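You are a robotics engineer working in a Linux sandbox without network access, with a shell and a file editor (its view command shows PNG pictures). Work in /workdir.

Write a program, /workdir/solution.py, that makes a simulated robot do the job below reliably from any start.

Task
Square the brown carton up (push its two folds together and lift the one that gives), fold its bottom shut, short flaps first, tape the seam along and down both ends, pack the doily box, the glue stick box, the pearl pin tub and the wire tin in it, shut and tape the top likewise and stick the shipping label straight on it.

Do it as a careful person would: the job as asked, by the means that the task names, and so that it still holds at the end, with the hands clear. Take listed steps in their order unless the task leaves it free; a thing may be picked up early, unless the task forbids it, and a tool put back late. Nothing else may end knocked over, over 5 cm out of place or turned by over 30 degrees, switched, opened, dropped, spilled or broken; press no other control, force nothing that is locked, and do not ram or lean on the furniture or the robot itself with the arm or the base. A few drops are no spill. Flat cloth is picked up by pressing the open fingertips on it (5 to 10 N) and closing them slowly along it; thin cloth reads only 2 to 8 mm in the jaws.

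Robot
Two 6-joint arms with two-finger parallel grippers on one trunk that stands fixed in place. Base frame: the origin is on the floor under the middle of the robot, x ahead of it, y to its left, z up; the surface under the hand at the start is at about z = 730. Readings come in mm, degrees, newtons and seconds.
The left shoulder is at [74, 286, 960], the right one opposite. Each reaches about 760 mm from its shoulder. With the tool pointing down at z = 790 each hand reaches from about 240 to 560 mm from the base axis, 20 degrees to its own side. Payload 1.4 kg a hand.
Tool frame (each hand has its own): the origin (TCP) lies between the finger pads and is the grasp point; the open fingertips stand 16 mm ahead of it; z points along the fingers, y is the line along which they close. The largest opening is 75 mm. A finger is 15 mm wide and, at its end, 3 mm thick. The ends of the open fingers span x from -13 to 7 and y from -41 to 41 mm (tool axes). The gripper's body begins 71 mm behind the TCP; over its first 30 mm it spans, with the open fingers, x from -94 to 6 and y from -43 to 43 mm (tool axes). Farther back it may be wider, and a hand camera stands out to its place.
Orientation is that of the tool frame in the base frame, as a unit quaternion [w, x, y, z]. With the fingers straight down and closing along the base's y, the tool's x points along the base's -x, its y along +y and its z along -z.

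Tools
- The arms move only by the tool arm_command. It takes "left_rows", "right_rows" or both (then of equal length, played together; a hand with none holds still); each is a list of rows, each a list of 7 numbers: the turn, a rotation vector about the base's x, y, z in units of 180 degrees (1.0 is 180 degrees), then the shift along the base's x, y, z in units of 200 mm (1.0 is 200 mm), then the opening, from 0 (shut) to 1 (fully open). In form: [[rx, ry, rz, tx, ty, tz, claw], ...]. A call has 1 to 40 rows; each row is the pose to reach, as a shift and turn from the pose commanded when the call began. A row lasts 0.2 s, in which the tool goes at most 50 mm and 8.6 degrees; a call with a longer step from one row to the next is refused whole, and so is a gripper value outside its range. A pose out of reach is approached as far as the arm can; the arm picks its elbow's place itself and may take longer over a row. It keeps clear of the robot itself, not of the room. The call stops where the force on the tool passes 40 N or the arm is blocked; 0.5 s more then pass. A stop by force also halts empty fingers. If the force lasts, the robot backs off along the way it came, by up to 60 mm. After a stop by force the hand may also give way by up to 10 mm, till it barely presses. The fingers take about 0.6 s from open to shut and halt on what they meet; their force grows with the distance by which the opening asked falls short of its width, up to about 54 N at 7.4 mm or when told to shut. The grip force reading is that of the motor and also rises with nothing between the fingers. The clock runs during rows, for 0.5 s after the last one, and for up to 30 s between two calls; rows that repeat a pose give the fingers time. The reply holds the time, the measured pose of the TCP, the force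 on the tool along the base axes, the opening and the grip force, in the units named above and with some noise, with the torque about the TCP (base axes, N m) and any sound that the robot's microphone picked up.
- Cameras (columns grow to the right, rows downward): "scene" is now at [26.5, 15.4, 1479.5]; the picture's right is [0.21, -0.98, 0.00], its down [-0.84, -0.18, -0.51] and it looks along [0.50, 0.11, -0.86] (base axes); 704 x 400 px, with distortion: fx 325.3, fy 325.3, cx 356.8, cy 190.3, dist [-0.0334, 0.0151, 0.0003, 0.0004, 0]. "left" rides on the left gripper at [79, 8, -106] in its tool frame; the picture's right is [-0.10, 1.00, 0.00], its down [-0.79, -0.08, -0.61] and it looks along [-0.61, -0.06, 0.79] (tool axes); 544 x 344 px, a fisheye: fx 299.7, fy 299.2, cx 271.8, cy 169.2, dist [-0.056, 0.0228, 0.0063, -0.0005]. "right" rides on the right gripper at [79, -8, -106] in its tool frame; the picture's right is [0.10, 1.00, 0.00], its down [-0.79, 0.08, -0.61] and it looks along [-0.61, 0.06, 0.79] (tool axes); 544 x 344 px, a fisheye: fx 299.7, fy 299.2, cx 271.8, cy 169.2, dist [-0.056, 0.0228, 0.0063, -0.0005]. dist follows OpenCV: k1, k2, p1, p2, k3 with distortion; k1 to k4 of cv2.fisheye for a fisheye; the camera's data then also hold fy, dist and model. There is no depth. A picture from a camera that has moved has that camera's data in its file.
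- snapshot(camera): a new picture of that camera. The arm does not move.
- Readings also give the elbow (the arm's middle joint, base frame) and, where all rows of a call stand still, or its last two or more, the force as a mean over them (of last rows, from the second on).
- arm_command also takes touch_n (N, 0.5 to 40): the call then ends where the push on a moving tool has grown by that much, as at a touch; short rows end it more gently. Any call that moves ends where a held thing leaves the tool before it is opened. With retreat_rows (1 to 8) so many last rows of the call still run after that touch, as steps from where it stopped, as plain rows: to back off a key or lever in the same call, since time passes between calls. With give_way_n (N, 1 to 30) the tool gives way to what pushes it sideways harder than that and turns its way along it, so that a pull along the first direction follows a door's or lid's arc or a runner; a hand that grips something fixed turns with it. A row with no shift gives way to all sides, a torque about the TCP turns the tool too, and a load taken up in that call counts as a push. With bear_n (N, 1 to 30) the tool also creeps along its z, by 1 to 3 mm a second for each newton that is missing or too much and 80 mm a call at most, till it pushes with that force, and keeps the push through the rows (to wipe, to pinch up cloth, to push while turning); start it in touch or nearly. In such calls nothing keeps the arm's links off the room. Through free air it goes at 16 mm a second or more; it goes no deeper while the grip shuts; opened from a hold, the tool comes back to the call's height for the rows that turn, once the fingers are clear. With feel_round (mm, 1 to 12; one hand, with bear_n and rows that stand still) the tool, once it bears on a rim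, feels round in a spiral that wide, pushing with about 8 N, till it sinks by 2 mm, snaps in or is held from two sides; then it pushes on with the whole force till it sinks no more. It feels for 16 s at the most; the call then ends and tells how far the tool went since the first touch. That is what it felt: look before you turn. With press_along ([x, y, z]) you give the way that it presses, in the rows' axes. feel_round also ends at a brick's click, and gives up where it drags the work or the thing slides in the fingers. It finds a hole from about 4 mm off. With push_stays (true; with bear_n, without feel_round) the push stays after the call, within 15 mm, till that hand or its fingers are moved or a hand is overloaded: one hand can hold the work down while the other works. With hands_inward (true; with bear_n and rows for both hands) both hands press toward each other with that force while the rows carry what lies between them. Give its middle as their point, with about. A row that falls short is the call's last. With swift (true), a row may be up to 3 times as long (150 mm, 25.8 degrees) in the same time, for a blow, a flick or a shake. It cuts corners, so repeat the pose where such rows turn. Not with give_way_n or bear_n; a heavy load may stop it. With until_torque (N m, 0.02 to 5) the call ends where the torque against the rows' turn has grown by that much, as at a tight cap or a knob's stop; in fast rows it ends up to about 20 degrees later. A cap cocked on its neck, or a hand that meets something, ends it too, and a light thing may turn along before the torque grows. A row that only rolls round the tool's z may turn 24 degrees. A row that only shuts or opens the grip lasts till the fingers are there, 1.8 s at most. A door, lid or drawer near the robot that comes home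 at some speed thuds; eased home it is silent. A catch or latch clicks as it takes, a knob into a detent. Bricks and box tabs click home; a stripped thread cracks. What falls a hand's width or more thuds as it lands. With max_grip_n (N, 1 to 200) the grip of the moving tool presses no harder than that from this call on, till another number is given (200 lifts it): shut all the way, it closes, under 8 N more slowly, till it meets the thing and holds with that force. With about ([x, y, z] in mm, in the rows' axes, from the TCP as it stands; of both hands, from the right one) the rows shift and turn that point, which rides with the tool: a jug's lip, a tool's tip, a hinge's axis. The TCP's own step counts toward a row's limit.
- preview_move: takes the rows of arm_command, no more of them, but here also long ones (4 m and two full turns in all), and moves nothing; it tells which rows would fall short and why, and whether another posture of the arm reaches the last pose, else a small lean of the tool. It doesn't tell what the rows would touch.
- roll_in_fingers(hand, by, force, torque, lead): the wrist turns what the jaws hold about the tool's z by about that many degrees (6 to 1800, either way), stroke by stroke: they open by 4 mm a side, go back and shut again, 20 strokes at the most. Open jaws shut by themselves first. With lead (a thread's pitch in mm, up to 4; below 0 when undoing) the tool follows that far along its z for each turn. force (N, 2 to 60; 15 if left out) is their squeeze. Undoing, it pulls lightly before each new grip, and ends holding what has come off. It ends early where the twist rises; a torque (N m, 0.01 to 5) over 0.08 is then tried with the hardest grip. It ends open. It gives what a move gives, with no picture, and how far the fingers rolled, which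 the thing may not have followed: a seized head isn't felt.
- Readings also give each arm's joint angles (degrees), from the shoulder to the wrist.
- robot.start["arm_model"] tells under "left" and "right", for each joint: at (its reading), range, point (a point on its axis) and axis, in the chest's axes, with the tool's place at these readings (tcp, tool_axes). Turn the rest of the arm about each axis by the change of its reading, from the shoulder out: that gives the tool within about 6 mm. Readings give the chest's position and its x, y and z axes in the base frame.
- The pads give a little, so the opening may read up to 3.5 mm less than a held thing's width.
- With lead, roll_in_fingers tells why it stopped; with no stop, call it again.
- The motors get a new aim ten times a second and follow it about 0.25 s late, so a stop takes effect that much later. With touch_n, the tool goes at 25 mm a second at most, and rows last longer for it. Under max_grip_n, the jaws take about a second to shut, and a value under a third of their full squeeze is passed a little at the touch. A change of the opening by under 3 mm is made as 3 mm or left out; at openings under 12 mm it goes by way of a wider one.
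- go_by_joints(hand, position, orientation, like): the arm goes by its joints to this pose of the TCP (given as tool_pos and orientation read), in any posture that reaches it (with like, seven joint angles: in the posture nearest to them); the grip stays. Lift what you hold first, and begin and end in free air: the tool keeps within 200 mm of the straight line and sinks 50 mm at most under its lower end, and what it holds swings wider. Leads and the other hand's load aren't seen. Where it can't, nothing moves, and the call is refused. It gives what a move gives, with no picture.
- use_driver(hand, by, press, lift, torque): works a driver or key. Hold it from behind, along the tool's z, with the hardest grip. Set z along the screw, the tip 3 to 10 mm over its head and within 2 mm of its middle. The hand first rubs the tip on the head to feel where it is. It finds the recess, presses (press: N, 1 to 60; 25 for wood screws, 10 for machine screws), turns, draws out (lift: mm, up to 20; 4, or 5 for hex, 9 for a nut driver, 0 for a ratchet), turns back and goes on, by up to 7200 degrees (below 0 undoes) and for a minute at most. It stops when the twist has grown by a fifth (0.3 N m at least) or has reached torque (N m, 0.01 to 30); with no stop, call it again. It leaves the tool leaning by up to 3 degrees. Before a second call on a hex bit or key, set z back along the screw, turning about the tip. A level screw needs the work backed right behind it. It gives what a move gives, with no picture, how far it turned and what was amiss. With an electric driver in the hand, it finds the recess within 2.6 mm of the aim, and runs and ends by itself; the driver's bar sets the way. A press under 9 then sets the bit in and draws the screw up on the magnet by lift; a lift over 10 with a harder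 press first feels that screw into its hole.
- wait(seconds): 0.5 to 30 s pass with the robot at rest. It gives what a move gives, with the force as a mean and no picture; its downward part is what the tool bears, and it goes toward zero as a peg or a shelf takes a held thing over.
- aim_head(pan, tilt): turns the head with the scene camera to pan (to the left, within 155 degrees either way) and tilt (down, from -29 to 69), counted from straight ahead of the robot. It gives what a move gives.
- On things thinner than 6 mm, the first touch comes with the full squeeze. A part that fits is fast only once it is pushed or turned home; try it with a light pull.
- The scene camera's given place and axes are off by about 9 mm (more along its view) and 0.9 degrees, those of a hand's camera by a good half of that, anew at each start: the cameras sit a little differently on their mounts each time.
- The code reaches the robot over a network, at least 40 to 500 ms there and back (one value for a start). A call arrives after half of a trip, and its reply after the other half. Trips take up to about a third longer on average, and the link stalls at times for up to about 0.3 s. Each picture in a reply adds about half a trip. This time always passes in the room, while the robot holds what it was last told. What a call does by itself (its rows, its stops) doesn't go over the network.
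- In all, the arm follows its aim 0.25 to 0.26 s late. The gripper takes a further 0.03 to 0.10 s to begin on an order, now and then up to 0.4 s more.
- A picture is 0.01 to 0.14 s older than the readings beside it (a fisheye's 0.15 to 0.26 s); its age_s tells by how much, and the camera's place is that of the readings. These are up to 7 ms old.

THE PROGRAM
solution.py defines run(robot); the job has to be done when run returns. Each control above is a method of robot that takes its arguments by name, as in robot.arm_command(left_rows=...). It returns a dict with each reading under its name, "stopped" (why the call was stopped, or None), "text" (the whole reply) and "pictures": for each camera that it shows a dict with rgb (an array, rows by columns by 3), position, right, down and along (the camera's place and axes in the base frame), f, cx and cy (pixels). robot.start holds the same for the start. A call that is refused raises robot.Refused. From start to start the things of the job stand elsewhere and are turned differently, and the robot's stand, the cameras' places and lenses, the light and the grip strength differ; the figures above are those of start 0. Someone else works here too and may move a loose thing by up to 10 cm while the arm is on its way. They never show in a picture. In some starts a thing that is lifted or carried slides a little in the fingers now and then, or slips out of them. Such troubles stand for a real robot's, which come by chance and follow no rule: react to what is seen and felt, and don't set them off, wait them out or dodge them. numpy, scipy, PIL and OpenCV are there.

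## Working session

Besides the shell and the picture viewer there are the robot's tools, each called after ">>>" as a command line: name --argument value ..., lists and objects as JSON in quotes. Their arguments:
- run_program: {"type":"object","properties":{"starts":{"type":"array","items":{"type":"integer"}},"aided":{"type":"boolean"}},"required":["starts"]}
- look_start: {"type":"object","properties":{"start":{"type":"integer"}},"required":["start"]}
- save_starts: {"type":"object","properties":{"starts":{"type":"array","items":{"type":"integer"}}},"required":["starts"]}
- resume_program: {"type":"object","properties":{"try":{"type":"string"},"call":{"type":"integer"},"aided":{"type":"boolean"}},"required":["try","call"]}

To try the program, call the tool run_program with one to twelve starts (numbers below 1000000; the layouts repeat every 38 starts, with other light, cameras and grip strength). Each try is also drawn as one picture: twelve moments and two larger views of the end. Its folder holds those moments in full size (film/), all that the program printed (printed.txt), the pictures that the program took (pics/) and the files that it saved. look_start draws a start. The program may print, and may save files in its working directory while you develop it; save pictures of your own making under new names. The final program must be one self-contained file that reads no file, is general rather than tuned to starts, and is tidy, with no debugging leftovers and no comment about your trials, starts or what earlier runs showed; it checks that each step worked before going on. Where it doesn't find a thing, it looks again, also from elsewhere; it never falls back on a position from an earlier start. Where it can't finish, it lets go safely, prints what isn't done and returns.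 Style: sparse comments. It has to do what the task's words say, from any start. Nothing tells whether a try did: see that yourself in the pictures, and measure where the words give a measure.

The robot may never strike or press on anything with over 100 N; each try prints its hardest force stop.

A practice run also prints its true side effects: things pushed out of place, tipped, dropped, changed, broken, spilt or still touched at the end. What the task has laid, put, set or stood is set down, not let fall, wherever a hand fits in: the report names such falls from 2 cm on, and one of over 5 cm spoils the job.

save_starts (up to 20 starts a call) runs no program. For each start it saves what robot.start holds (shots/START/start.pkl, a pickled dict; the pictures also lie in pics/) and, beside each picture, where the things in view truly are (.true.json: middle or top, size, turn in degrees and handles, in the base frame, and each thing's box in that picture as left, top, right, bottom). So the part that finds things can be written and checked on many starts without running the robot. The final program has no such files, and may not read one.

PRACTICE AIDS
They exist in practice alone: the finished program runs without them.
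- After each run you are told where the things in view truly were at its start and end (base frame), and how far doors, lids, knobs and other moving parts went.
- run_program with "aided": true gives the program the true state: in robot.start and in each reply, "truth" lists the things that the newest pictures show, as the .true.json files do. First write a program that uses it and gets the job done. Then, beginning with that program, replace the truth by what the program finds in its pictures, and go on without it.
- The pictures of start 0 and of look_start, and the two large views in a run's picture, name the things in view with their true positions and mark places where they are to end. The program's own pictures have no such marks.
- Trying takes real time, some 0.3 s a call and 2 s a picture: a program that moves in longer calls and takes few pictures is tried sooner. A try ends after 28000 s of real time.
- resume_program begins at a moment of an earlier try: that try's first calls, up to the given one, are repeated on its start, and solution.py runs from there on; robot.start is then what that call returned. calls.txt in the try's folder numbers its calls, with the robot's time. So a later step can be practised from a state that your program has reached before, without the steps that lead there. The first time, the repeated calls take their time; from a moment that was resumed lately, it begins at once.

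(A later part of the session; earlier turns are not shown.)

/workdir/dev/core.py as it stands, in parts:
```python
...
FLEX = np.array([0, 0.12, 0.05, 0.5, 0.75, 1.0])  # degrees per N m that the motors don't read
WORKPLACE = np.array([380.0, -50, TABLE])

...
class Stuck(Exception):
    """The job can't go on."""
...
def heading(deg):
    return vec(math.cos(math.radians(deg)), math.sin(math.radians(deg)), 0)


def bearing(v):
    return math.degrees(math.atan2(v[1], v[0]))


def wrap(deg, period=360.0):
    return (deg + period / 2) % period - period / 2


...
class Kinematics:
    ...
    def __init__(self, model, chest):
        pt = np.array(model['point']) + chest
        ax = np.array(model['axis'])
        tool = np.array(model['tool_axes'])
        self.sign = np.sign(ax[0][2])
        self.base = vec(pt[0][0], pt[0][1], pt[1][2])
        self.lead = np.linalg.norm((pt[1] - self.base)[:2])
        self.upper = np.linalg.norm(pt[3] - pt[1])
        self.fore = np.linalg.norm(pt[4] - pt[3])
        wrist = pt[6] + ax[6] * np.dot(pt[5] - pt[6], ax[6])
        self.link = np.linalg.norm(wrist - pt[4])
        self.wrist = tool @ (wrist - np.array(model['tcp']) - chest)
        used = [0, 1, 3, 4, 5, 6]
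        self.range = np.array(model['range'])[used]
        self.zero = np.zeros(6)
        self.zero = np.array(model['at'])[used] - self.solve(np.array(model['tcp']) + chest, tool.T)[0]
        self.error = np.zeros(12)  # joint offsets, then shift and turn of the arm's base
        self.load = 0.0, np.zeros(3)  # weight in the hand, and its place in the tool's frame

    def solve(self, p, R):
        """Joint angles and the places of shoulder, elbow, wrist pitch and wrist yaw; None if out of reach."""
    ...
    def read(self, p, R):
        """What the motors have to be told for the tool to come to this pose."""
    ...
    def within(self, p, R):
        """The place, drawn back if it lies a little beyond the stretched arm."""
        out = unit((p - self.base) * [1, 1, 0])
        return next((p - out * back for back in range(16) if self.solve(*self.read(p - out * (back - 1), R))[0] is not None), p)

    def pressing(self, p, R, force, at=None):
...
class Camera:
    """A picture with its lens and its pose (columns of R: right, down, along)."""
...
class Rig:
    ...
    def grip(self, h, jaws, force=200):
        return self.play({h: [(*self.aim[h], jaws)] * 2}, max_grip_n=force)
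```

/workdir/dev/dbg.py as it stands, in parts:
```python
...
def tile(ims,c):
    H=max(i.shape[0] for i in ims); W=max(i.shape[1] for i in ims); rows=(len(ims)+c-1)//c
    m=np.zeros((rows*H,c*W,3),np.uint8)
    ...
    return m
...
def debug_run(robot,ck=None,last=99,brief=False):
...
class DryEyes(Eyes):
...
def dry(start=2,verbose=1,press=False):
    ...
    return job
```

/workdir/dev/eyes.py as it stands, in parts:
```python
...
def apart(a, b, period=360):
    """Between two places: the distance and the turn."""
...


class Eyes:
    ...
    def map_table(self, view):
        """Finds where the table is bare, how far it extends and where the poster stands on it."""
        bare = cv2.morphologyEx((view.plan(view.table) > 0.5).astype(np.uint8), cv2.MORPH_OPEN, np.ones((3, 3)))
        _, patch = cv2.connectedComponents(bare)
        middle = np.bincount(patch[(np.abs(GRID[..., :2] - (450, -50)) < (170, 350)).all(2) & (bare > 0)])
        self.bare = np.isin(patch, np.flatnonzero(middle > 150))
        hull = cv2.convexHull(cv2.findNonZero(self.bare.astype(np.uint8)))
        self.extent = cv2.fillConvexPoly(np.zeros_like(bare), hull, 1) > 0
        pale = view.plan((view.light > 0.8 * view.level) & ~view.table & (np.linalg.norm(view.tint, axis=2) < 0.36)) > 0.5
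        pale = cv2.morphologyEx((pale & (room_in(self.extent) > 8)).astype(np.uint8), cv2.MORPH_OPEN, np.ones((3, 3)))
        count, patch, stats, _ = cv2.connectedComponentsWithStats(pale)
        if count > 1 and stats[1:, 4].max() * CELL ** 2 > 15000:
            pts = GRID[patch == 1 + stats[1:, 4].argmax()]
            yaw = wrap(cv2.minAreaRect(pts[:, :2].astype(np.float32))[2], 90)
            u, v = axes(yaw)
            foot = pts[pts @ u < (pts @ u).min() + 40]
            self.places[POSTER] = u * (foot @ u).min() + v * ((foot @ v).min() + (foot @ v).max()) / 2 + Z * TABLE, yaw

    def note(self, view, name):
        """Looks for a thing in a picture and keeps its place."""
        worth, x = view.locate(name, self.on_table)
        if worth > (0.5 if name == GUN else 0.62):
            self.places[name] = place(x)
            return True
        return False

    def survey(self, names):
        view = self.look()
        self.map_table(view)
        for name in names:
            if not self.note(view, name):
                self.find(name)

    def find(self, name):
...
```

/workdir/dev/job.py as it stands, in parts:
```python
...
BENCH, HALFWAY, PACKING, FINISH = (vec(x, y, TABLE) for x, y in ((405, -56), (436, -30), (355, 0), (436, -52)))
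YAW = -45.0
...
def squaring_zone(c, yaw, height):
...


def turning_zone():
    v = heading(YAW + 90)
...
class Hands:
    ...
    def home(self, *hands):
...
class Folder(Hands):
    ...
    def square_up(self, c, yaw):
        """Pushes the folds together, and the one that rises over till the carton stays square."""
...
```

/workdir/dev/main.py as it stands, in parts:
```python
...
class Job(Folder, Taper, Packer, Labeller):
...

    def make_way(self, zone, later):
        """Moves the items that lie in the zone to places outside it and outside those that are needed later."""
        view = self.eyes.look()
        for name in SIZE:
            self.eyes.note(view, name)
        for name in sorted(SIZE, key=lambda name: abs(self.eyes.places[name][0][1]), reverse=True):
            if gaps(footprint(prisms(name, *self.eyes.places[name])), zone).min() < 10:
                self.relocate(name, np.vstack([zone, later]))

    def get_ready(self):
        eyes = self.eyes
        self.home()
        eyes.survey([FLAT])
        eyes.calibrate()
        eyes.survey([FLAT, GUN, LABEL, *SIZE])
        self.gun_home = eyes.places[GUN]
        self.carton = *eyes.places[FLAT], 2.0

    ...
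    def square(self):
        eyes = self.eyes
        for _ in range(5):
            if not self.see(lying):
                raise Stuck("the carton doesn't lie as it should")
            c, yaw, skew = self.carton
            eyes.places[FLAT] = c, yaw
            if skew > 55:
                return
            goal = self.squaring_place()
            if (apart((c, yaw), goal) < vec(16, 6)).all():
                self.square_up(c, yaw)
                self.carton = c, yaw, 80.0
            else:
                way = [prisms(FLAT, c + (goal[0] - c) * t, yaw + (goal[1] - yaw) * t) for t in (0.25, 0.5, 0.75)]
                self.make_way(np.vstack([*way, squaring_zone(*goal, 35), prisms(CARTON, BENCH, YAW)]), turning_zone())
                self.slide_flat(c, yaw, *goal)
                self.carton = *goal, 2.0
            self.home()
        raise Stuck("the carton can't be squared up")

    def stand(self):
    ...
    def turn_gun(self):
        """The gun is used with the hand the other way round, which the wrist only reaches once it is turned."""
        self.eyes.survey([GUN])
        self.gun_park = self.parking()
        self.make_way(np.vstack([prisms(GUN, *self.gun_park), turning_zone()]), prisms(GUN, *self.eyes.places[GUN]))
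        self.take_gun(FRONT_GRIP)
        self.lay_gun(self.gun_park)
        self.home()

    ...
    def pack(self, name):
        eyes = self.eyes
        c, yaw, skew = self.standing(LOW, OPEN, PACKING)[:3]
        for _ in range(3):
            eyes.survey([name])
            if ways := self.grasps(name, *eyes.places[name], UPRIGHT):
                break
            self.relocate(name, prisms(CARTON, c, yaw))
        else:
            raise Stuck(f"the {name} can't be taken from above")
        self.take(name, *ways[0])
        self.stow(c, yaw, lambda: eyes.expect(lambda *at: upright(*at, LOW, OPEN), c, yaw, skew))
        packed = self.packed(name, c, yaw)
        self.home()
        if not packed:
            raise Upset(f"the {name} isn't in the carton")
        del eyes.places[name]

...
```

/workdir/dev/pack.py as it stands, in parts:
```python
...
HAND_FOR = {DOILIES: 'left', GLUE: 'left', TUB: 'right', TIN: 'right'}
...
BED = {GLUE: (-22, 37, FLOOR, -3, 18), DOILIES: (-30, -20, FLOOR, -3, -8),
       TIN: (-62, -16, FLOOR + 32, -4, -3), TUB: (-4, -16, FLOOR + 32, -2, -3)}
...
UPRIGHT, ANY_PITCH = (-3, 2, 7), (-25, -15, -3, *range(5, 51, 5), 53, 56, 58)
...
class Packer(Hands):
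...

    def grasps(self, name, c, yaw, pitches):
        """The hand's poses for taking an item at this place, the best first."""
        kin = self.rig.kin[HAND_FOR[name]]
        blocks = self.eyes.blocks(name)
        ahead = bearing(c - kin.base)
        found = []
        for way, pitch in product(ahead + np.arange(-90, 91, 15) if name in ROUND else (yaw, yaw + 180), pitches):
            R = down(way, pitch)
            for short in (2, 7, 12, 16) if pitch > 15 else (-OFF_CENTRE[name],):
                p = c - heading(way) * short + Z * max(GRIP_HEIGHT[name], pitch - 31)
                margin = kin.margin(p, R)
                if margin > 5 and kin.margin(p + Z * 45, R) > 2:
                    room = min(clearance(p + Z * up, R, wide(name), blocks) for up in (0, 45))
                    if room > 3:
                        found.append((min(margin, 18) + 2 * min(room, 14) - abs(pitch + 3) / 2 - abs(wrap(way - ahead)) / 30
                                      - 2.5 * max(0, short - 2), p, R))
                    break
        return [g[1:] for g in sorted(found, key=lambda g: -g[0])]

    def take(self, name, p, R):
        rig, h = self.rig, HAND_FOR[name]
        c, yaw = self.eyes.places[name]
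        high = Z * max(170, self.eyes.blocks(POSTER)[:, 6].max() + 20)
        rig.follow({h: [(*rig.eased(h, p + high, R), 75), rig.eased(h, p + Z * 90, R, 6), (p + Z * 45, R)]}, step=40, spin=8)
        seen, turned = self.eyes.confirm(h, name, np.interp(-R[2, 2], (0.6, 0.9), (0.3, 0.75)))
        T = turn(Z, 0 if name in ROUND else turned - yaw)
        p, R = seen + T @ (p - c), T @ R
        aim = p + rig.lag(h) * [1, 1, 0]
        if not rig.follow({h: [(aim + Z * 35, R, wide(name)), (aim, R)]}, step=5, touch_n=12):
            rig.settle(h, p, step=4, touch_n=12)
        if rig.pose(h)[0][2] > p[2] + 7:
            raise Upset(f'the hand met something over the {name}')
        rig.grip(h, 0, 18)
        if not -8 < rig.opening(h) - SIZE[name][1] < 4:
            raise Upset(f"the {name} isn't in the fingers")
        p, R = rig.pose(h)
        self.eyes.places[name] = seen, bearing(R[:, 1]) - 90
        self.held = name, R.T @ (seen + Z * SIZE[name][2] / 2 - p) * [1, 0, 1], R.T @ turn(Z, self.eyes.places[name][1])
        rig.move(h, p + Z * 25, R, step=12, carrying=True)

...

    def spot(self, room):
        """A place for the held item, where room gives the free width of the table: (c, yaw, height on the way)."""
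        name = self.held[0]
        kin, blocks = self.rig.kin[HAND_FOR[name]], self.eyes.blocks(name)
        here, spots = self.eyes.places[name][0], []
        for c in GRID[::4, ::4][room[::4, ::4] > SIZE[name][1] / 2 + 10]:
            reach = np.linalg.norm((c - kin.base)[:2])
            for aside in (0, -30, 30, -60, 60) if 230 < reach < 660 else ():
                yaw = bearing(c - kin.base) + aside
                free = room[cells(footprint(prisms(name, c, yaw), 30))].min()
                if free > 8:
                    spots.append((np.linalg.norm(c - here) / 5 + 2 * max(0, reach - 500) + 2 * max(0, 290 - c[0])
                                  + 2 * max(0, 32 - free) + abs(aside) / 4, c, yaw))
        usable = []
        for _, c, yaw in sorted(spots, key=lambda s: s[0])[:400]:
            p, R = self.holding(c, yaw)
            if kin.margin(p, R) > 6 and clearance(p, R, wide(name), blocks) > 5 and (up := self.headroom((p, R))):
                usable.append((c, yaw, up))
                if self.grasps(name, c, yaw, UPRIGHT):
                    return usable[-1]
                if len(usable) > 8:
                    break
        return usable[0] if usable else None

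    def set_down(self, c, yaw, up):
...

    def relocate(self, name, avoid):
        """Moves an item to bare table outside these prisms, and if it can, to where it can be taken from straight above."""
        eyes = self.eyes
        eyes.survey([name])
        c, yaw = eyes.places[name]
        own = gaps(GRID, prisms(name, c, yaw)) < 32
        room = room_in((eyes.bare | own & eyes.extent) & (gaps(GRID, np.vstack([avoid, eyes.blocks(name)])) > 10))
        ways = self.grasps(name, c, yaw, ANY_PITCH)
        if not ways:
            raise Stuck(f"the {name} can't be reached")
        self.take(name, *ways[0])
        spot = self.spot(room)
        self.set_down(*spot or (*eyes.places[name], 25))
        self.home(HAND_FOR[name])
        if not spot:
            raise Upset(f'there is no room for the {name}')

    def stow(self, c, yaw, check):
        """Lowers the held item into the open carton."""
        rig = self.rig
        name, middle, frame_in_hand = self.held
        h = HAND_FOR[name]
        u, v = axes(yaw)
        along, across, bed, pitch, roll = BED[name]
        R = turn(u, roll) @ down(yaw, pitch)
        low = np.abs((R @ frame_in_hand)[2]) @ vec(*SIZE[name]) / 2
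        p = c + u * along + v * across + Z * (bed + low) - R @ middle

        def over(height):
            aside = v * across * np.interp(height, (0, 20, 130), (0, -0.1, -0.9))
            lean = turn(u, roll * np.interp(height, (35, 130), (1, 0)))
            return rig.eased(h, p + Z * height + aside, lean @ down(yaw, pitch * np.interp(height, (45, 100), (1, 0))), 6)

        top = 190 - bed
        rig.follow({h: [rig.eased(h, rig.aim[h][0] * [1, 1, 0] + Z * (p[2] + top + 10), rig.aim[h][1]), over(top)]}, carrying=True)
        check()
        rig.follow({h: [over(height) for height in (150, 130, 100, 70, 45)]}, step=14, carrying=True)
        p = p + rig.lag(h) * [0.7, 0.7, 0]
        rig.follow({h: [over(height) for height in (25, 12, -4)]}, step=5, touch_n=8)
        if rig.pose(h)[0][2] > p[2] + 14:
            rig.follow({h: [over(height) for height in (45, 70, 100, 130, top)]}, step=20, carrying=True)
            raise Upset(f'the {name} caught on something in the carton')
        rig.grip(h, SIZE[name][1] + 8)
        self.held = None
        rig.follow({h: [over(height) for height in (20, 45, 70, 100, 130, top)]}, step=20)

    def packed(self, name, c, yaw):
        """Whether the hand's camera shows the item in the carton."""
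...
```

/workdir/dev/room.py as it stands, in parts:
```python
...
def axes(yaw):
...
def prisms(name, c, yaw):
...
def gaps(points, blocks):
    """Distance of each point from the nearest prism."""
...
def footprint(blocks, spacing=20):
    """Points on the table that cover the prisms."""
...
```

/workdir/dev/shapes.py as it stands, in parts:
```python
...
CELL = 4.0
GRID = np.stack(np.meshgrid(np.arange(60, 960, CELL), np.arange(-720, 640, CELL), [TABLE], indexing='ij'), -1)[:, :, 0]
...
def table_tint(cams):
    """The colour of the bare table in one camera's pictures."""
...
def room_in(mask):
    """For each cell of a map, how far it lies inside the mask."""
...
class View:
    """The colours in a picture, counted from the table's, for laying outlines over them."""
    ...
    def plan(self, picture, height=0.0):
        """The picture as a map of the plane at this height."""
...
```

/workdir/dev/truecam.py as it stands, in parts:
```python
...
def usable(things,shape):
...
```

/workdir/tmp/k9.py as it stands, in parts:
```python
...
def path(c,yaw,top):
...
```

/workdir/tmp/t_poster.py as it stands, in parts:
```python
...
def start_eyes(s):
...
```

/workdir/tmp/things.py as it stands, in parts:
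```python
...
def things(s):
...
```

```bash
cd /workdir/tmp; python3 things.py; python3 - <<'E'
import sys; sys.path.insert(0,'/workdir/tmp')
from things import things
for s in (2,3,16): 
    print(s)
    for n,t in things(s).items():
        if 'carton' not in n: print('  ',n,t.get('centre'),t.get('size'),t.get('yaw'),t.get('tilt'))
E
python3 t_poster2.py 2 16 25 3 35 37
```

```text
 0 | 324, -78  -70 | 581,-277 r522 | 639,-344 r581 | 226, 128 -132 r239 | 236, 282   23 r177 | 521, 232  -92 r466 | 451,-472   24
 1 | 374, -62  -79 | 769,-385 r714 | 683,-338 r624 | 421, 171   13 r383 | 384, 356   84 r329 | 549, 273  -90 r490 | 507,-485   21
 2 | 386,   0  -88 | 630,-142 r591 | 788,-315 r728 | 496, 194  -64 r449 | 346, 247  -36 r291 | 539, 330  -91 r480 | 497,-400   16
 3 |               | 433,-229 r380 | 445,-408 r400 | 642,  86  -51 r620 | 723, 376 -149 r667 | 781, 204 -135 r727 | 215,-301  -24
 4 | 386,-143  -83 | 602,-252 r544 | 658,-312 r598 | 390,  85  -10 r394 | 331, 309  155 r271 | 562, 288  -84 r502 | 474,-450   20
 5 | 319, -80  -51 | 593,-295 r533 | 653,-371 r597 | 430, 112  -31 r415 | 284, 119 -145 r288 | 567, 284 -113 r507 | 436,-485   21
 6 | 428,-118  -79 | 703,-320 r643 | 748,-397 r695 | 341, 159   22 r314 | 407, 292  -25 r347 | 580, 295 -113 r520 | 497,-482   16
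 7 | 306,-113  -93 | 527,-245 r470 | 618,-343 r560 | 319, 128   50 r311 | 334, 320    7 r275 | 496, 265  -85 r437 | 436,-485   21
 8 | 356, -30  -43 | 587,-252 r529 | 712,-293 r652 | 326, 211    2 r280 | 340, 405  -35 r299 | 474, 318  -86 r414 | 430,-409   22
 9 | 330, -93  -61 | 576,-238 r520 | 581,-337 r522 | 431, 116 -151 r414 | 339, 202  131 r296 | 546, 307 -126 r486 | 436,-485   21
10 | 352, -16  -63 | 581,-236 r525 | 682,-313 r622 | 326, 185  142 r290 | 262, 298 -101 r202 | 494, 233  -94 r439 | 485,-448   21
11 | 304,   9  -79 | 543,-206 r492 | 677,-305 r617 | 423, 225  -44 r371 | 331, 340    8 r274 | 479, 343  -90 r421 | 436,-415   21
12 | 352, -94  -71 | 611,-205 r559 | 634,-303 r574 | 457, 192   98 r411 | 370, 343  -96 r313 | 537, 329 -108 r478 | 435,-413   18
13 | 412, -67  -62 | 684,-189 r634 | 700,-291 r640 | 299, 249  -45 r244 | 485, 130  -23 r458 | 604, 332  -95 r545 |              
14 | 391,  30 -103 | 481,-271 r422 | 466,-406 r420 | 601, 160  122 r559 | 646, 314  145 r586 | 776, 184 -132 r725 | 216,-301  -22
15 | 344, -55  -79 | 554,-174 r510 | 647,-262 r588 | 384, 159  -24 r353 | 213, 169 -135 r201 | 553, 342  -74 r495 | 436,-399   25
16 | 391, -15  -64 | 664,-210 r611 | 773,-369 r716 | 280, 210  -43 r238 | 380, 414  -90 r340 | 484, 299  -97 r424 | 507,-414   17
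17 | 326, -56  -95 | 585,-191 r536 | 650,-298 r590 | 404, 209  165 r356 | 352, 323   35 r293 | 537, 341 -106 r479 | 426,-393   20
18 | 345,-151  -86 | 570,-269 r511 | 655,-322 r595 | 376,  83   55 r383 | 221, 193   18 r193 | 506, 264  -94 r447 |              
19 | 333, -49  -96 | 561,-150 r523 | 648,-288 r588 | 438, 147  127 r408 | 331, 259   36 r274 | 457, 318  -87 r397 | 439,-407   23
20 | 318, -67  -84 | 564,-211 r512 | 662,-318 r602 | 411, 161  153 r378 | 276, 283  136 r217 | 543, 318  -90 r483 | 431,-415   19
21 | 339, -26  -79 | 614,-276 r555 | 708,-323 r648 | 356, 159  -53 r328 | 365, 272  -28 r306 | 514, 308  -90 r454 | 471,-450   21
22 | 304, -62  -79 | 600,-338 r541 | 537,-290 r477 | 412, 103  -50 r403 | 332, 221   30 r283 | 479, 273  -90 r420 | 436,-485   21
23 | 404,-105  -61 | 640,-212 r587 | 676,-320 r616 | 442, 174   41 r402 | 270, 258   13 r214 | 546, 273  -73 r487 |              
24 | 342, -72  -60 | 567,-272 r508 | 630,-340 r571 | 477, 101 -173 r462 | 312, 208  116 r268 | 488, 291 -117 r428 | 444,-456   17
25 | 410, -97  -79 | 648,-321 r588 | 765,-383 r710 | 505, 123   43 r479 | 398, 264   -5 r340 | 585, 237  -90 r529 | 542,-521   21
26 | 389,   5  -64 | 652,-204 r600 | 779,-335 r720 | 395, 240  -17 r340 | 474, 403 -164 r427 | 593, 317  -88 r533 | 513,-411   22
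27 | 370,-140  -46 | 640,-212 r587 | 660,-338 r601 | 255, 150   28 r246 | 290, 306 -171 r230 | 576, 304 -101 r516 | 471,-450   21
28 | 342, -32  -81 | 698,-347 r640 | 560,-187 r513 | 269, 211  115 r227 | 493, 204  -40 r444 | 562, 346 -103 r504 | 449,-402   19
29 | 281,  27  -70 | 546,-166 r504 | 660,-282 r600 | 400, 227   68 r348 | 227, 381   26 r186 | 500, 349  -70 r443 | 406,-374   28
30 | 395,-155  -84 | 577,-211 r525 | 680,-352 r622 | 451, 204   25 r403 | 444,  51   54 r458 | 649, 278 -116 r589 |              
31 | 317,   5  -68 | 580,-155 r540 | 561,-241 r504 | 319, 233  -16 r268 | 342, 420  -10 r306 | 493, 332  -81 r434 | 436,-415   21
32 | 306,  61  -82 | 534, -91 r518 | 616,-209 r563 | 437, 261  166 r379 | 296, 402   -3 r257 | 527, 411  -93 r480 | 440,-343   15
33 | 312, -11 -103 | 550,-273 r491 | 639,-374 r584 | 418, 181  -30 r377 | 312, 272  128 r254 | 563, 295 -100 r503 | 436,-485   21
34 | 304, -42  -91 | 527, -98 r509 | 637,-257 r579 | 317, 188   38 r280 | 257, 385   52 r215 | 512, 351  -84 r455 | 411,-377   25
35 | 431, -73  -81 | 680,-191 r630 | 763,-317 r703 | 439, 168  -38 r401 | 353, 294  138 r293 | 593, 283  -83 r533 | 538,-452   23
36 | 304,   9  -79 | 540,-205 r489 | 612,-267 r553 | 443, 191  102 r398 | 357, 405 -164 r315 | 479, 343  -90 r421 | 436,-415   21
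37 | 374, -62  -79 | 612,-283 r552 | 753,-391 r699 | 461, 132  -40 r435 | 486, 372   38 r432 | 549, 273  -90 r490 | 507,-485   21
2
   doily box [496.0, 194.0, 746.0] [105.0, 54.0, 32.0] -64.0 0
   glue stick box [346.0, 247.0, 741.0] [108.0, 40.0, 22.0] -36.0 0
   pearl pin tub [630.0, -142.0, 747.0] [52.0, 52.0, 35.0] 127.0 0
   wire tin [788.0, -315.0, 743.0] [51.0, 51.0, 26.0] 159.0 0
   shipping label [539.0, 330.0, 805.0] [76.0, 114.0, 0.0] -91.0 0
   doily ruffle [202.0, 558.0, 769.0] [51.0, 50.0, 63.0] -16.0 0
   ribbon bow [390.0, 595.0, 762.0] [66.0, 79.0, 47.0] 101.0 0
   teal tape gun [497.0, -400.0, 759.0] [307.0, 125.0, 58.0] 16.0 0
   pick board [277.0, 617.0, 743.0] [172.0, 252.0, 26.0] -79.0 0
3
   doily box [642.0, 86.0, 746.0] [105.0, 54.0, 32.0] -51.0 0
   glue stick box [723.0, 376.0, 741.0] [108.0, 40.0, 22.0] -149.0 0
   pearl pin tub [433.0, -229.0, 747.0] [52.0, 52.0, 35.0] -12.0 0
   wire tin [445.0, -408.0, 743.0] [51.0, 51.0, 26.0] 155.0 0
   shipping label [781.0, 204.0, 805.0] [76.0, 114.0, 0.0] -135.0 0
   teal tape gun [215.0, -301.0, 759.0] [307.0, 125.0, 58.0] -24.0 0
16
   doily box [280.0, 210.0, 746.0] [105.0, 54.0, 32.0] -43.0 0
   glue stick box [380.0, 414.0, 741.0] [108.0, 40.0, 22.0] -90.0 0
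   pearl pin tub [664.0, -210.0, 747.0] [52.0, 52.0, 35.0] 4.0 0
   wire tin [773.0, -369.0, 743.0] [51.0, 51.0, 26.0] 49.0 0
   shipping label [484.0, 299.0, 805.0] [76.0, 114.0, 0.0] -97.0 0
   teal tape gun [507.0, -414.0, 759.0] [307.0, 125.0, 58.0] 17.0 0
   label feeder [510.0, 295.0, 767.0] [120.0, 118.0, 75.0] -97.0 0
```

View /workdir/tmp/a.png

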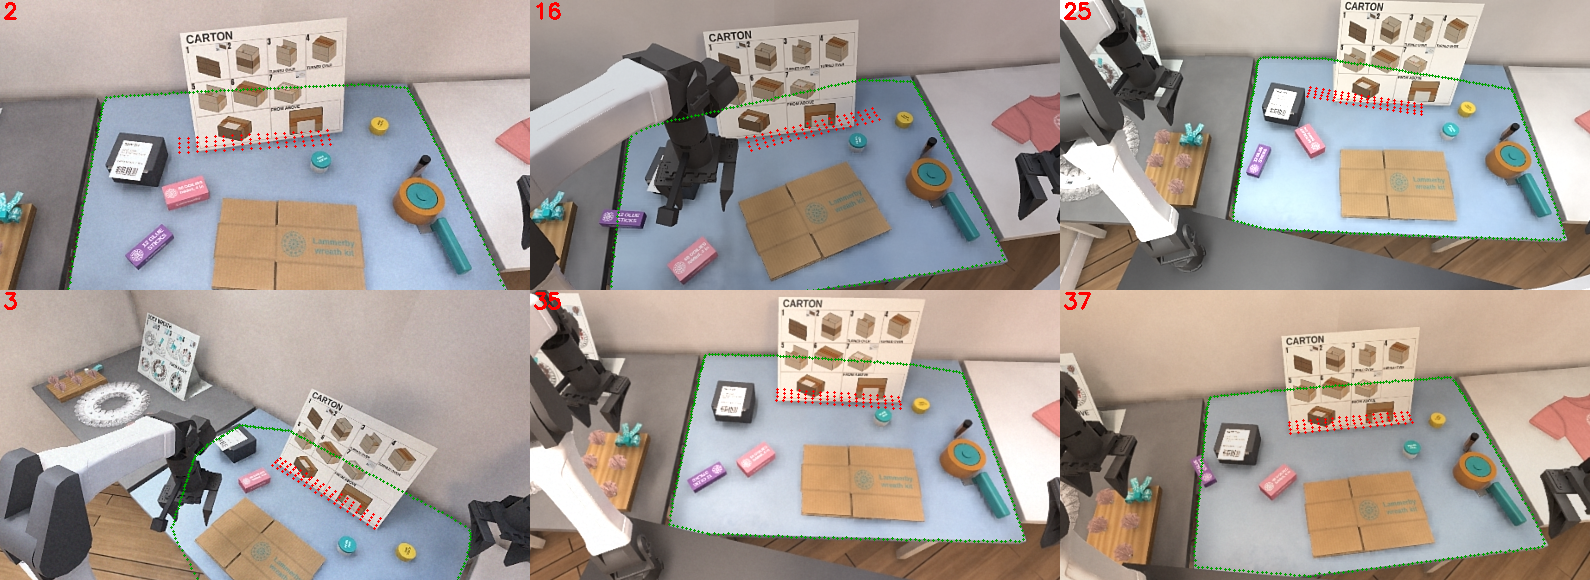

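```bash
cd /workdir/tmp; cat > t_poster3.py <<'E'
import sys; sys.path.insert(0,'/workdir/dev'); sys.path.insert(0,'/workdir/tmp')
from dbg import *
ims=[]
for s in map(int,sys.argv[1:]):
    st=pickle.load(open(f'/workdir/shots/{s}/start.pkl','rb')); cam=Camera(st['pictures']['scene'],'scene')
    view=View(cam,table_tint([cam])); e=DryEyes(None); e.map_table(view)
    pale = view.plan((view.light > 0.8 * view.level) & ~view.table & (np.linalg.norm(view.tint, axis=2) < 0.36)) > 0.5
    im=np.stack([view.plan(cam.rgb[...,k]) for k in (2,1,0)],-1).astype(np.uint8)
    m=np.stack([e.bare*255,pale*255,(room_in(e.extent)>8)*100],-1).astype(np.uint8)
    ims+=[np.ascontiguousarray(a[::-1,::-1][:150,30:290]) for a in (im,m)]
cv2.imwrite('/workdir/tmp/a.png',cv2.resize(tile(ims,4),None,fx=1.5,fy=1.5,interpolation=cv2.INTER_NEAREST))
E
python3 t_poster3.py 2 16 25 26 35 37
```

```text
(no output)
```

View /workdir/tmp/a.png

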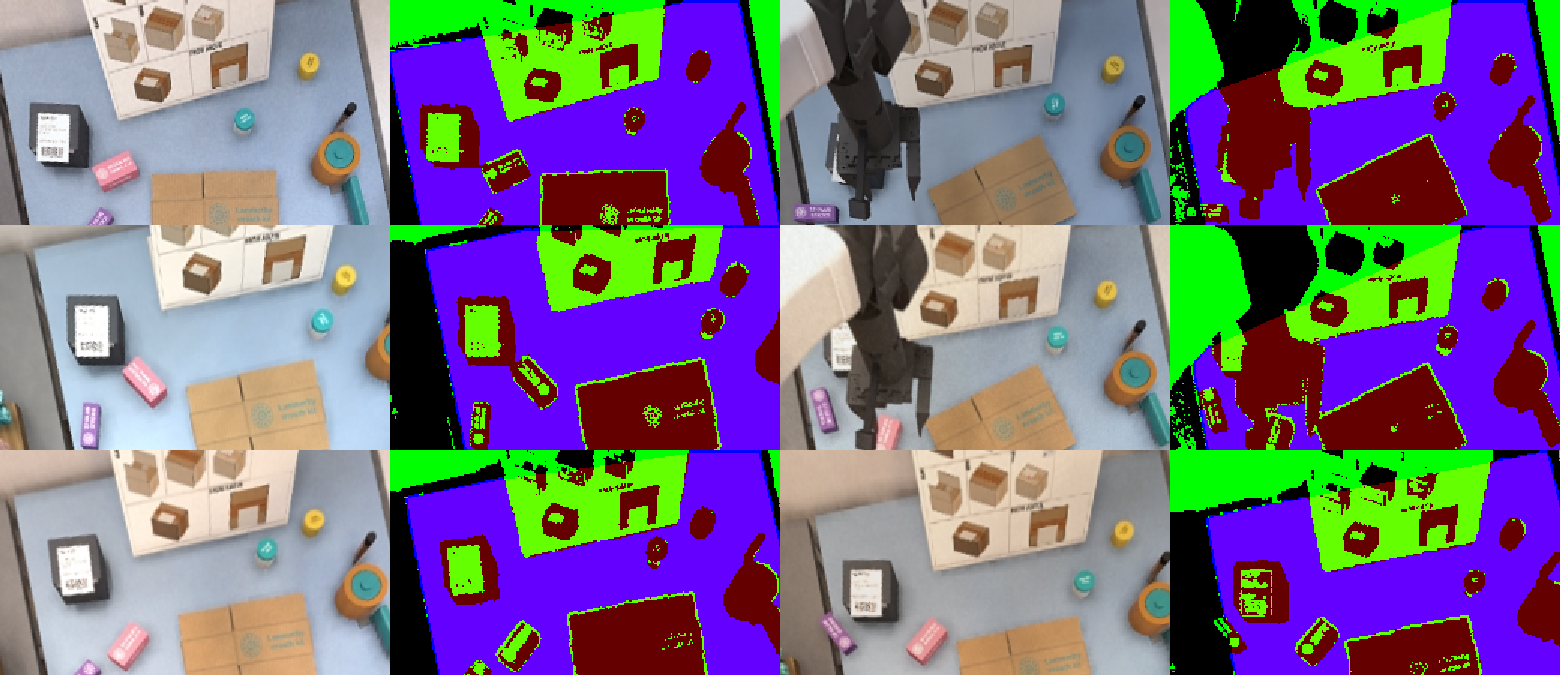

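```bash
cd /workdir/dev; python3 - <<'E'
import re
s=open('eyes.py').read()
old=s[s.index('        pale = view.plan((view.light'):s.index('    def note(self')]
new='''
    def find_poster(self, view):
        """The largest pale patch on the table; its long near edge is the poster's foot."""
        pale = view.plan((view.light > 0.8 * view.level) & ~view.table & (np.linalg.norm(view.tint, axis=2) < 0.36)) > 0.5
        pale = cv2.morphologyEx((pale & (room_in(self.extent) > 8)).astype(np.uint8), cv2.MORPH_OPEN, np.ones((3, 3)))
        count, patch, stats, _ = cv2.connectedComponentsWithStats(pale)
        if count > 1 and stats[1:, 4].max() * CELL ** 2 > 15000:
            pts = GRID[patch == 1 + stats[1:, 4].argmax()]
            depth = {yaw: pts @ heading(yaw) - np.percentile(pts @ heading(yaw), 1) for yaw in range(-55, 56)}
            yaw = max(depth, key=lambda yaw: np.sum(np.abs(depth[yaw]) < 8))
            u, v = axes(yaw)
            foot = pts[np.abs(depth[yaw] - 6) < 10]
            self.places[POSTER] = u * (foot @ u).min() + v * ((foot @ v).min() + (foot @ v).max()) / 2 + Z * TABLE, yaw

'''
s=s.replace(old,new)
s=s.replace('"""Finds where the table is bare, how far it extends and where the poster stands on it."""','"""Finds where the table is bare and how far it extends."""')
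s=s.replace('''        self.map_table(view)
        for name in names:
            if not self.note(view, name):''','''        self.map_table(view)
        for name in names:
            if name == POSTER:
                self.find_poster(view)
            elif not self.note(view, name):''')
open('eyes.py','w').write(s)
s=open('main.py').read()
s=s.replace("eyes.survey([FLAT, GUN, LABEL, *SIZE])","eyes.survey([FLAT, GUN, LABEL, POSTER, *SIZE])")
open('main.py','w').write(s)
for f in ('../tmp/t_poster.py','../tmp/t_poster2.py'):
    s=open(f).read().replace('e.map_table(view)','e.map_table(view); e.find_poster(view)'); open(f,'w').write(s)
E
cd ../tmp; python3 t_poster2.py 2 16 25 3 35 26 0 6 14
```

```text
(no output)
```

View /workdir/tmp/a.png

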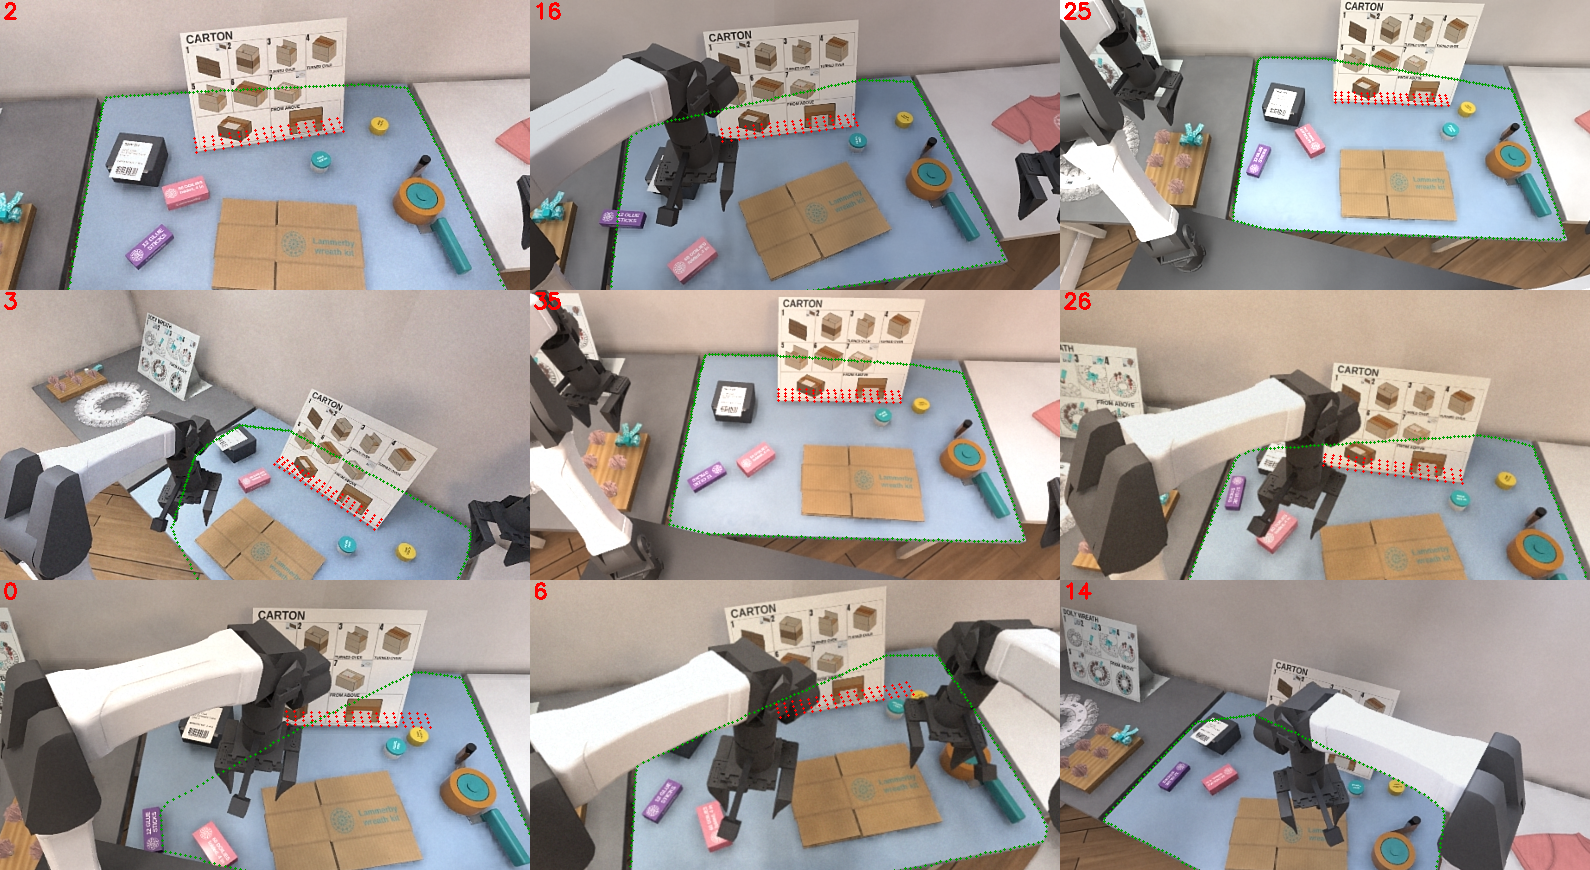

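```bash
cd /workdir/dev; python3 - <<'E'
s=open('core.py').read()
s=s.replace('''        self.error = np.zeros(12)  # joint''','''        self.stretched = self.zero[2] + LEAST_BEND
        self.range[2, 0] = self.stretched - 5
        self.error = np.zeros(12)  # joint''')
s=s.replace('''WORKPLACE = np.array''','''LEAST_BEND = 12.0  # of the elbow
WORKPLACE = np.array''')
s=s.replace('''        return next((p - out * back for back in range(16) if self.solve(*self.read(p - out * (back - 1), R))[0] is not None), p)
''','''        for back in range(20):
            q = self.solve(*self.read(p - out * back, R))[0]
            if q is not None and q[2] > self.stretched:
                return p - out * back
        return p
''')
open('core.py','w').write(s)
E
cat > ../tmp/t_far.py <<'E'
import sys; sys.path.insert(0,'/workdir/dev'); sys.path.insert(0,'/workdir/tmp')
from t_poster import *
for s in range(38):
    e,off,T=start_eyes(s); job=dry(s,0); job.eyes=e; e.places.pop(FLAT,None); e.places[CARTON]=BENCH,YAW
    o=f'{s:2d} '
    for n in SIZE:
        c,yaw=e.places[n]; kin=job.rig.kin[HAND_FOR[n]]
        if job.grasps(n,c,yaw,UPRIGHT): o+=f'| {"up":22s}'; continue
        g=job.grasps(n,c,yaw,ANY_PITCH)
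        if not g: o+=f'| {"NONE r%.0f"%np.linalg.norm((c-kin.base)[:2]):22s}'; continue
        p,R=g[0]; way=bearing(R[:,1])-90
        o+=f'| r{np.linalg.norm((c-kin.base)[:2]):3.0f} p{math.degrees(math.asin(R[:,2]@heading(way))):3.0f} w{wrap(way-bearing(c-kin.base)):4.0f} s{(c-p)@heading(way):3.0f} '
    print(o)
k=job.rig.kin['right']; print(k.range,k.zero,k.upper,k.fore)
E
python3 ../tmp/t_far.py
```

```text
 0 | up                    | up                    | up                    | r581 p 25 w  15 s  2 
 1 | up                    | up                    | r714 p 58 w   0 s  2 | r624 p 35 w   0 s  2 
 2 | up                    | up                    | r591 p 30 w   0 s  2 | r728 p 58 w   0 s 16 
 3 | r620 p 40 w -31 s  2 | r667 p 50 w  24 s  2 | up                    | up                    
 4 | NONE r394             | up                    | r544 p 20 w -15 s  2 | r598 p 30 w   0 s  2 
 5 | up                    | up                    | r533 p 15 w   0 s  0 | r597 p 30 w   0 s  2 
 6 | up                    | r347 p 20 w -24 s  2 | r643 p 40 w   0 s  2 | r695 p 56 w  15 s  2 
 7 | up                    | r275 p 20 w   3 s  2 | up                    | r560 p 20 w   0 s  2 
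 8 | up                    | up                    | r529 p 15 w   0 s  0 | NONE r652             
 9 | up                    | up                    | up                    | up                    
10 | up                    | up                    | up                    | r622 p 35 w  15 s  2 
11 | up                    | r274 p 20 w  -0 s  2 | up                    | r617 p 35 w   0 s  2 
12 | up                    | up                    | r559 p 20 w   0 s  2 | r574 p 25 w   0 s  2 
13 | up                    | up                    | r634 p 40 w   0 s  2 | r640 p 40 w   0 s  2 
14 | r559 p 25 w -43 s  2 | r586 p 30 w -36 s  2 | up                    | up                    
15 | up                    | r201 p-15 w  86 s-17 | up                    | r588 p 30 w  30 s  2 
16 | up                    | up                    | r611 p 35 w   0 s  2 | r716 p 58 w   0 s  7 
17 | up                    | up                    | r536 p 15 w   0 s  0 | r590 p 30 w  15 s  2 
18 | NONE r383             | r193 p-15 w  52 s-17 | up                    | r595 p 30 w  15 s  2 
19 | up                    | r274 p 20 w  45 s  2 | r523 p 10 w  15 s  0 | r588 p 30 w  30 s  2 
20 | up                    | up                    | up                    | r602 p 30 w -15 s  2 
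21 | r328 p 20 w -28 s  2 | r306 p 20 w -23 s  2 | r554 p 20 w   0 s  2 | r648 p 53 w  30 s  2 
22 | NONE r403             | r283 p 20 w  46 s  2 | r541 p 15 w   0 s  0 | up                    
23 | up                    | up                    | r587 p 25 w   0 s  2 | r616 p 35 w   0 s  2 
24 | up                    | up                    | up                    | r571 p 25 w   0 s  2 
25 | up                    | up                    | r588 p 25 w   0 s  2 | r710 p 58 w   0 s  2 
26 | up                    | r427 p 20 w   2 s  2 | r600 p 30 w   0 s  2 | r720 p 58 w   0 s 12 
27 | up                    | up                    | r587 p 25 w   0 s  2 | r601 p 30 w   0 s  2 
28 | up                    | up                    | r640 p 40 w   0 s  2 | up                    
29 | up                    | r186 p-15 w   0 s-17 | up                    | r600 p 30 w   0 s  2 
30 | up                    | r458 p-25 w  87 s-17 | up                    | r622 p 35 w   0 s  2 
31 | up                    | r306 p 20 w -33 s  2 | r540 p 15 w   0 s  0 | up                    
32 | up                    | up                    | NONE r518             | r563 p 20 w   0 s  2 
33 | up                    | up                    | up                    | r584 p 25 w   0 s  2 
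34 | up                    | up                    | NONE r509             | r579 p 25 w -15 s  2 
35 | up                    | up                    | r630 p 35 w   0 s  2 | r703 p 56 w   0 s  2 
36 | up                    | r315 p 20 w  -3 s  2 | up                    | r553 p 20 w   0 s  2 
37 | up                    | up                    | r552 p 20 w   0 s  2 | r699 p 53 w   0 s  2 
[[-148.   173. ]
 [ -88.   118. ]
 [  20.8  175. ]
 [ -88.    88. ]
 [   2.   178. ]
 [-118.   118. ]] [   0.    90.    13.8  -13.8   90.  -180. ] 264.0285779986705 252.21744586764808
```

```bash
cd /workdir/dev; python3 - <<'E'
s=open('pack.py').read()
s=s.replace('''    def grasps(self, name, c, yaw, pitches):
        """The hand's poses for taking an item at this place, the best first."""
        kin = self.rig.kin[HAND_FOR[name]]
        blocks = self.eyes.blocks(name)
''','''    def grasps(self, name, c, yaw, pitches, blocks):
        """The hand's poses for taking an item at this place among these prisms, the best first."""
        kin = self.rig.kin[HAND_FOR[name]]
''')
s=s.replace('''        rig.grip(h, 0, 18)
        if not -8''','''        rig.grip(h, 0, 7)
        rig.grip(h, 0, 18)
        if not -8''')
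s=s.replace('''    def spot(self, room):
        """A place for the held item, where room gives the free width of the table: (c, yaw, height on the way)."""''','''    def spot(self, room, later):
        """A place (c, yaw, height on the way) for the held item, where it can best be taken from among the later prisms."""''')
s=s.replace('''                if self.grasps(name, c, yaw, UPRIGHT):
                    return usable[-1]
                if len(usable) > 8:''','''                if self.grasps(name, c, yaw, UPRIGHT, later):
                    return usable[-1]
                if len(usable) > 40:''')
s=s.replace('[:400]','[:800]')
old=s[s.index('    def relocate(self'):s.index('    def stow(self')]
new='''    def relocate(self, name, avoid, later):
        """Moves an item to bare table outside the prisms to avoid; returns whether it could."""
        eyes = self.eyes
        eyes.survey([name])
        c, yaw = eyes.places[name]
        own = gaps(GRID, prisms(name, c, yaw)) < 32
        room = room_in((eyes.bare | own & eyes.extent) & (gaps(GRID, np.vstack([avoid, eyes.blocks(name)])) > 10))
        ways = self.grasps(name, c, yaw, ANY_PITCH, eyes.blocks(name))
        if not ways:
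            return False
        self.take(name, *ways[0])
        spot = self.spot(room, later)
        self.set_down(*spot or (*eyes.places[name], 25))
        self.home(HAND_FOR[name])
        return spot is not None

'''
s=s.replace(old,new)
open('pack.py','w').write(s)

s=open('main.py').read()
old=s[s.index('    def make_way(self'):s.index('    def get_ready')]
new='''    def at_packing(self, name):
        """The prisms that will stand about when this item is packed."""
        gone = list(BED)[:list(BED).index(name) + 1]
        gun = prisms(GUN, *self.gun_park or self.gun_home)
        return np.vstack([self.eyes.blocks(*gone, GUN, FLAT, CARTON), gun, prisms(CARTON, PACKING, YAW)])

    def make_way(self, zone, gather=False):
        """Moves the items out of the zone; with gather, also those that couldn't be taken from straight above."""
        eyes = self.eyes
        eyes.survey(SIZE)
        for last in (False, True):
            for name in sorted(SIZE, key=lambda name: eyes.places[name][0][0]):
                inside = gaps(footprint(prisms(name, *eyes.places[name])), zone).min() < 10
                if inside or gather and not self.grasps(name, *eyes.places[name], UPRIGHT, self.at_packing(name)):
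                    if not self.relocate(name, zone, self.at_packing(name)) and inside and last:
                        raise Stuck(f"the {name} can't be moved out of the way")

'''
s=s.replace(old,new)
s=s.replace('''            if (apart((c, yaw), goal) < vec(16, 6)).all():
                self.square_up(c, yaw)
                self.carton = c, yaw, 80.0
            else:
                way = [prisms(FLAT, c + (goal[0] - c) * t, yaw + (goal[1] - yaw) * t) for t in (0.25, 0.5, 0.75)]
                self.make_way(np.vstack([*way, squaring_zone(*goal, 35), prisms(CARTON, BENCH, YAW)]), turning_zone())
                self.slide_flat''','''            way = [prisms(FLAT, c + (goal[0] - c) * t, yaw + (goal[1] - yaw) * t) for t in (0.25, 0.5, 0.75)]
            self.make_way(np.vstack([*way, squaring_zone(*goal, 35), turning_zone()]))
            if (apart((c, yaw), goal) < vec(16, 6)).all():
                self.square_up(c, yaw)
                self.carton = c, yaw, 80.0
            else:
                self.slide_flat''')
s=s.replace('''        self.make_way(np.vstack([prisms(GUN, *self.gun_park), turning_zone()]), prisms(GUN, *self.eyes.places[GUN]))
''','''        self.make_way(np.vstack([prisms(GUN, *self.gun_park), turning_zone()]), gather=True)
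''')
s=s.replace('''            if ways := self.grasps(name, *eyes.places[name], UPRIGHT):
                break
            self.relocate(name, prisms(CARTON, c, yaw))
''','''            if ways := self.grasps(name, *eyes.places[name], UPRIGHT, eyes.blocks(name)):
                break
            self.relocate(name, prisms(CARTON, c, yaw), eyes.blocks(name))
''')
open('main.py','w').write(s)
E
cat > /workdir/solution.py <<'E'
import sys; sys.path.insert(0,'/workdir/dev')
from dbg import *
def run(robot): debug_run(robot)
E
python3 -c "import dbg"
```

```text
(no output)
```

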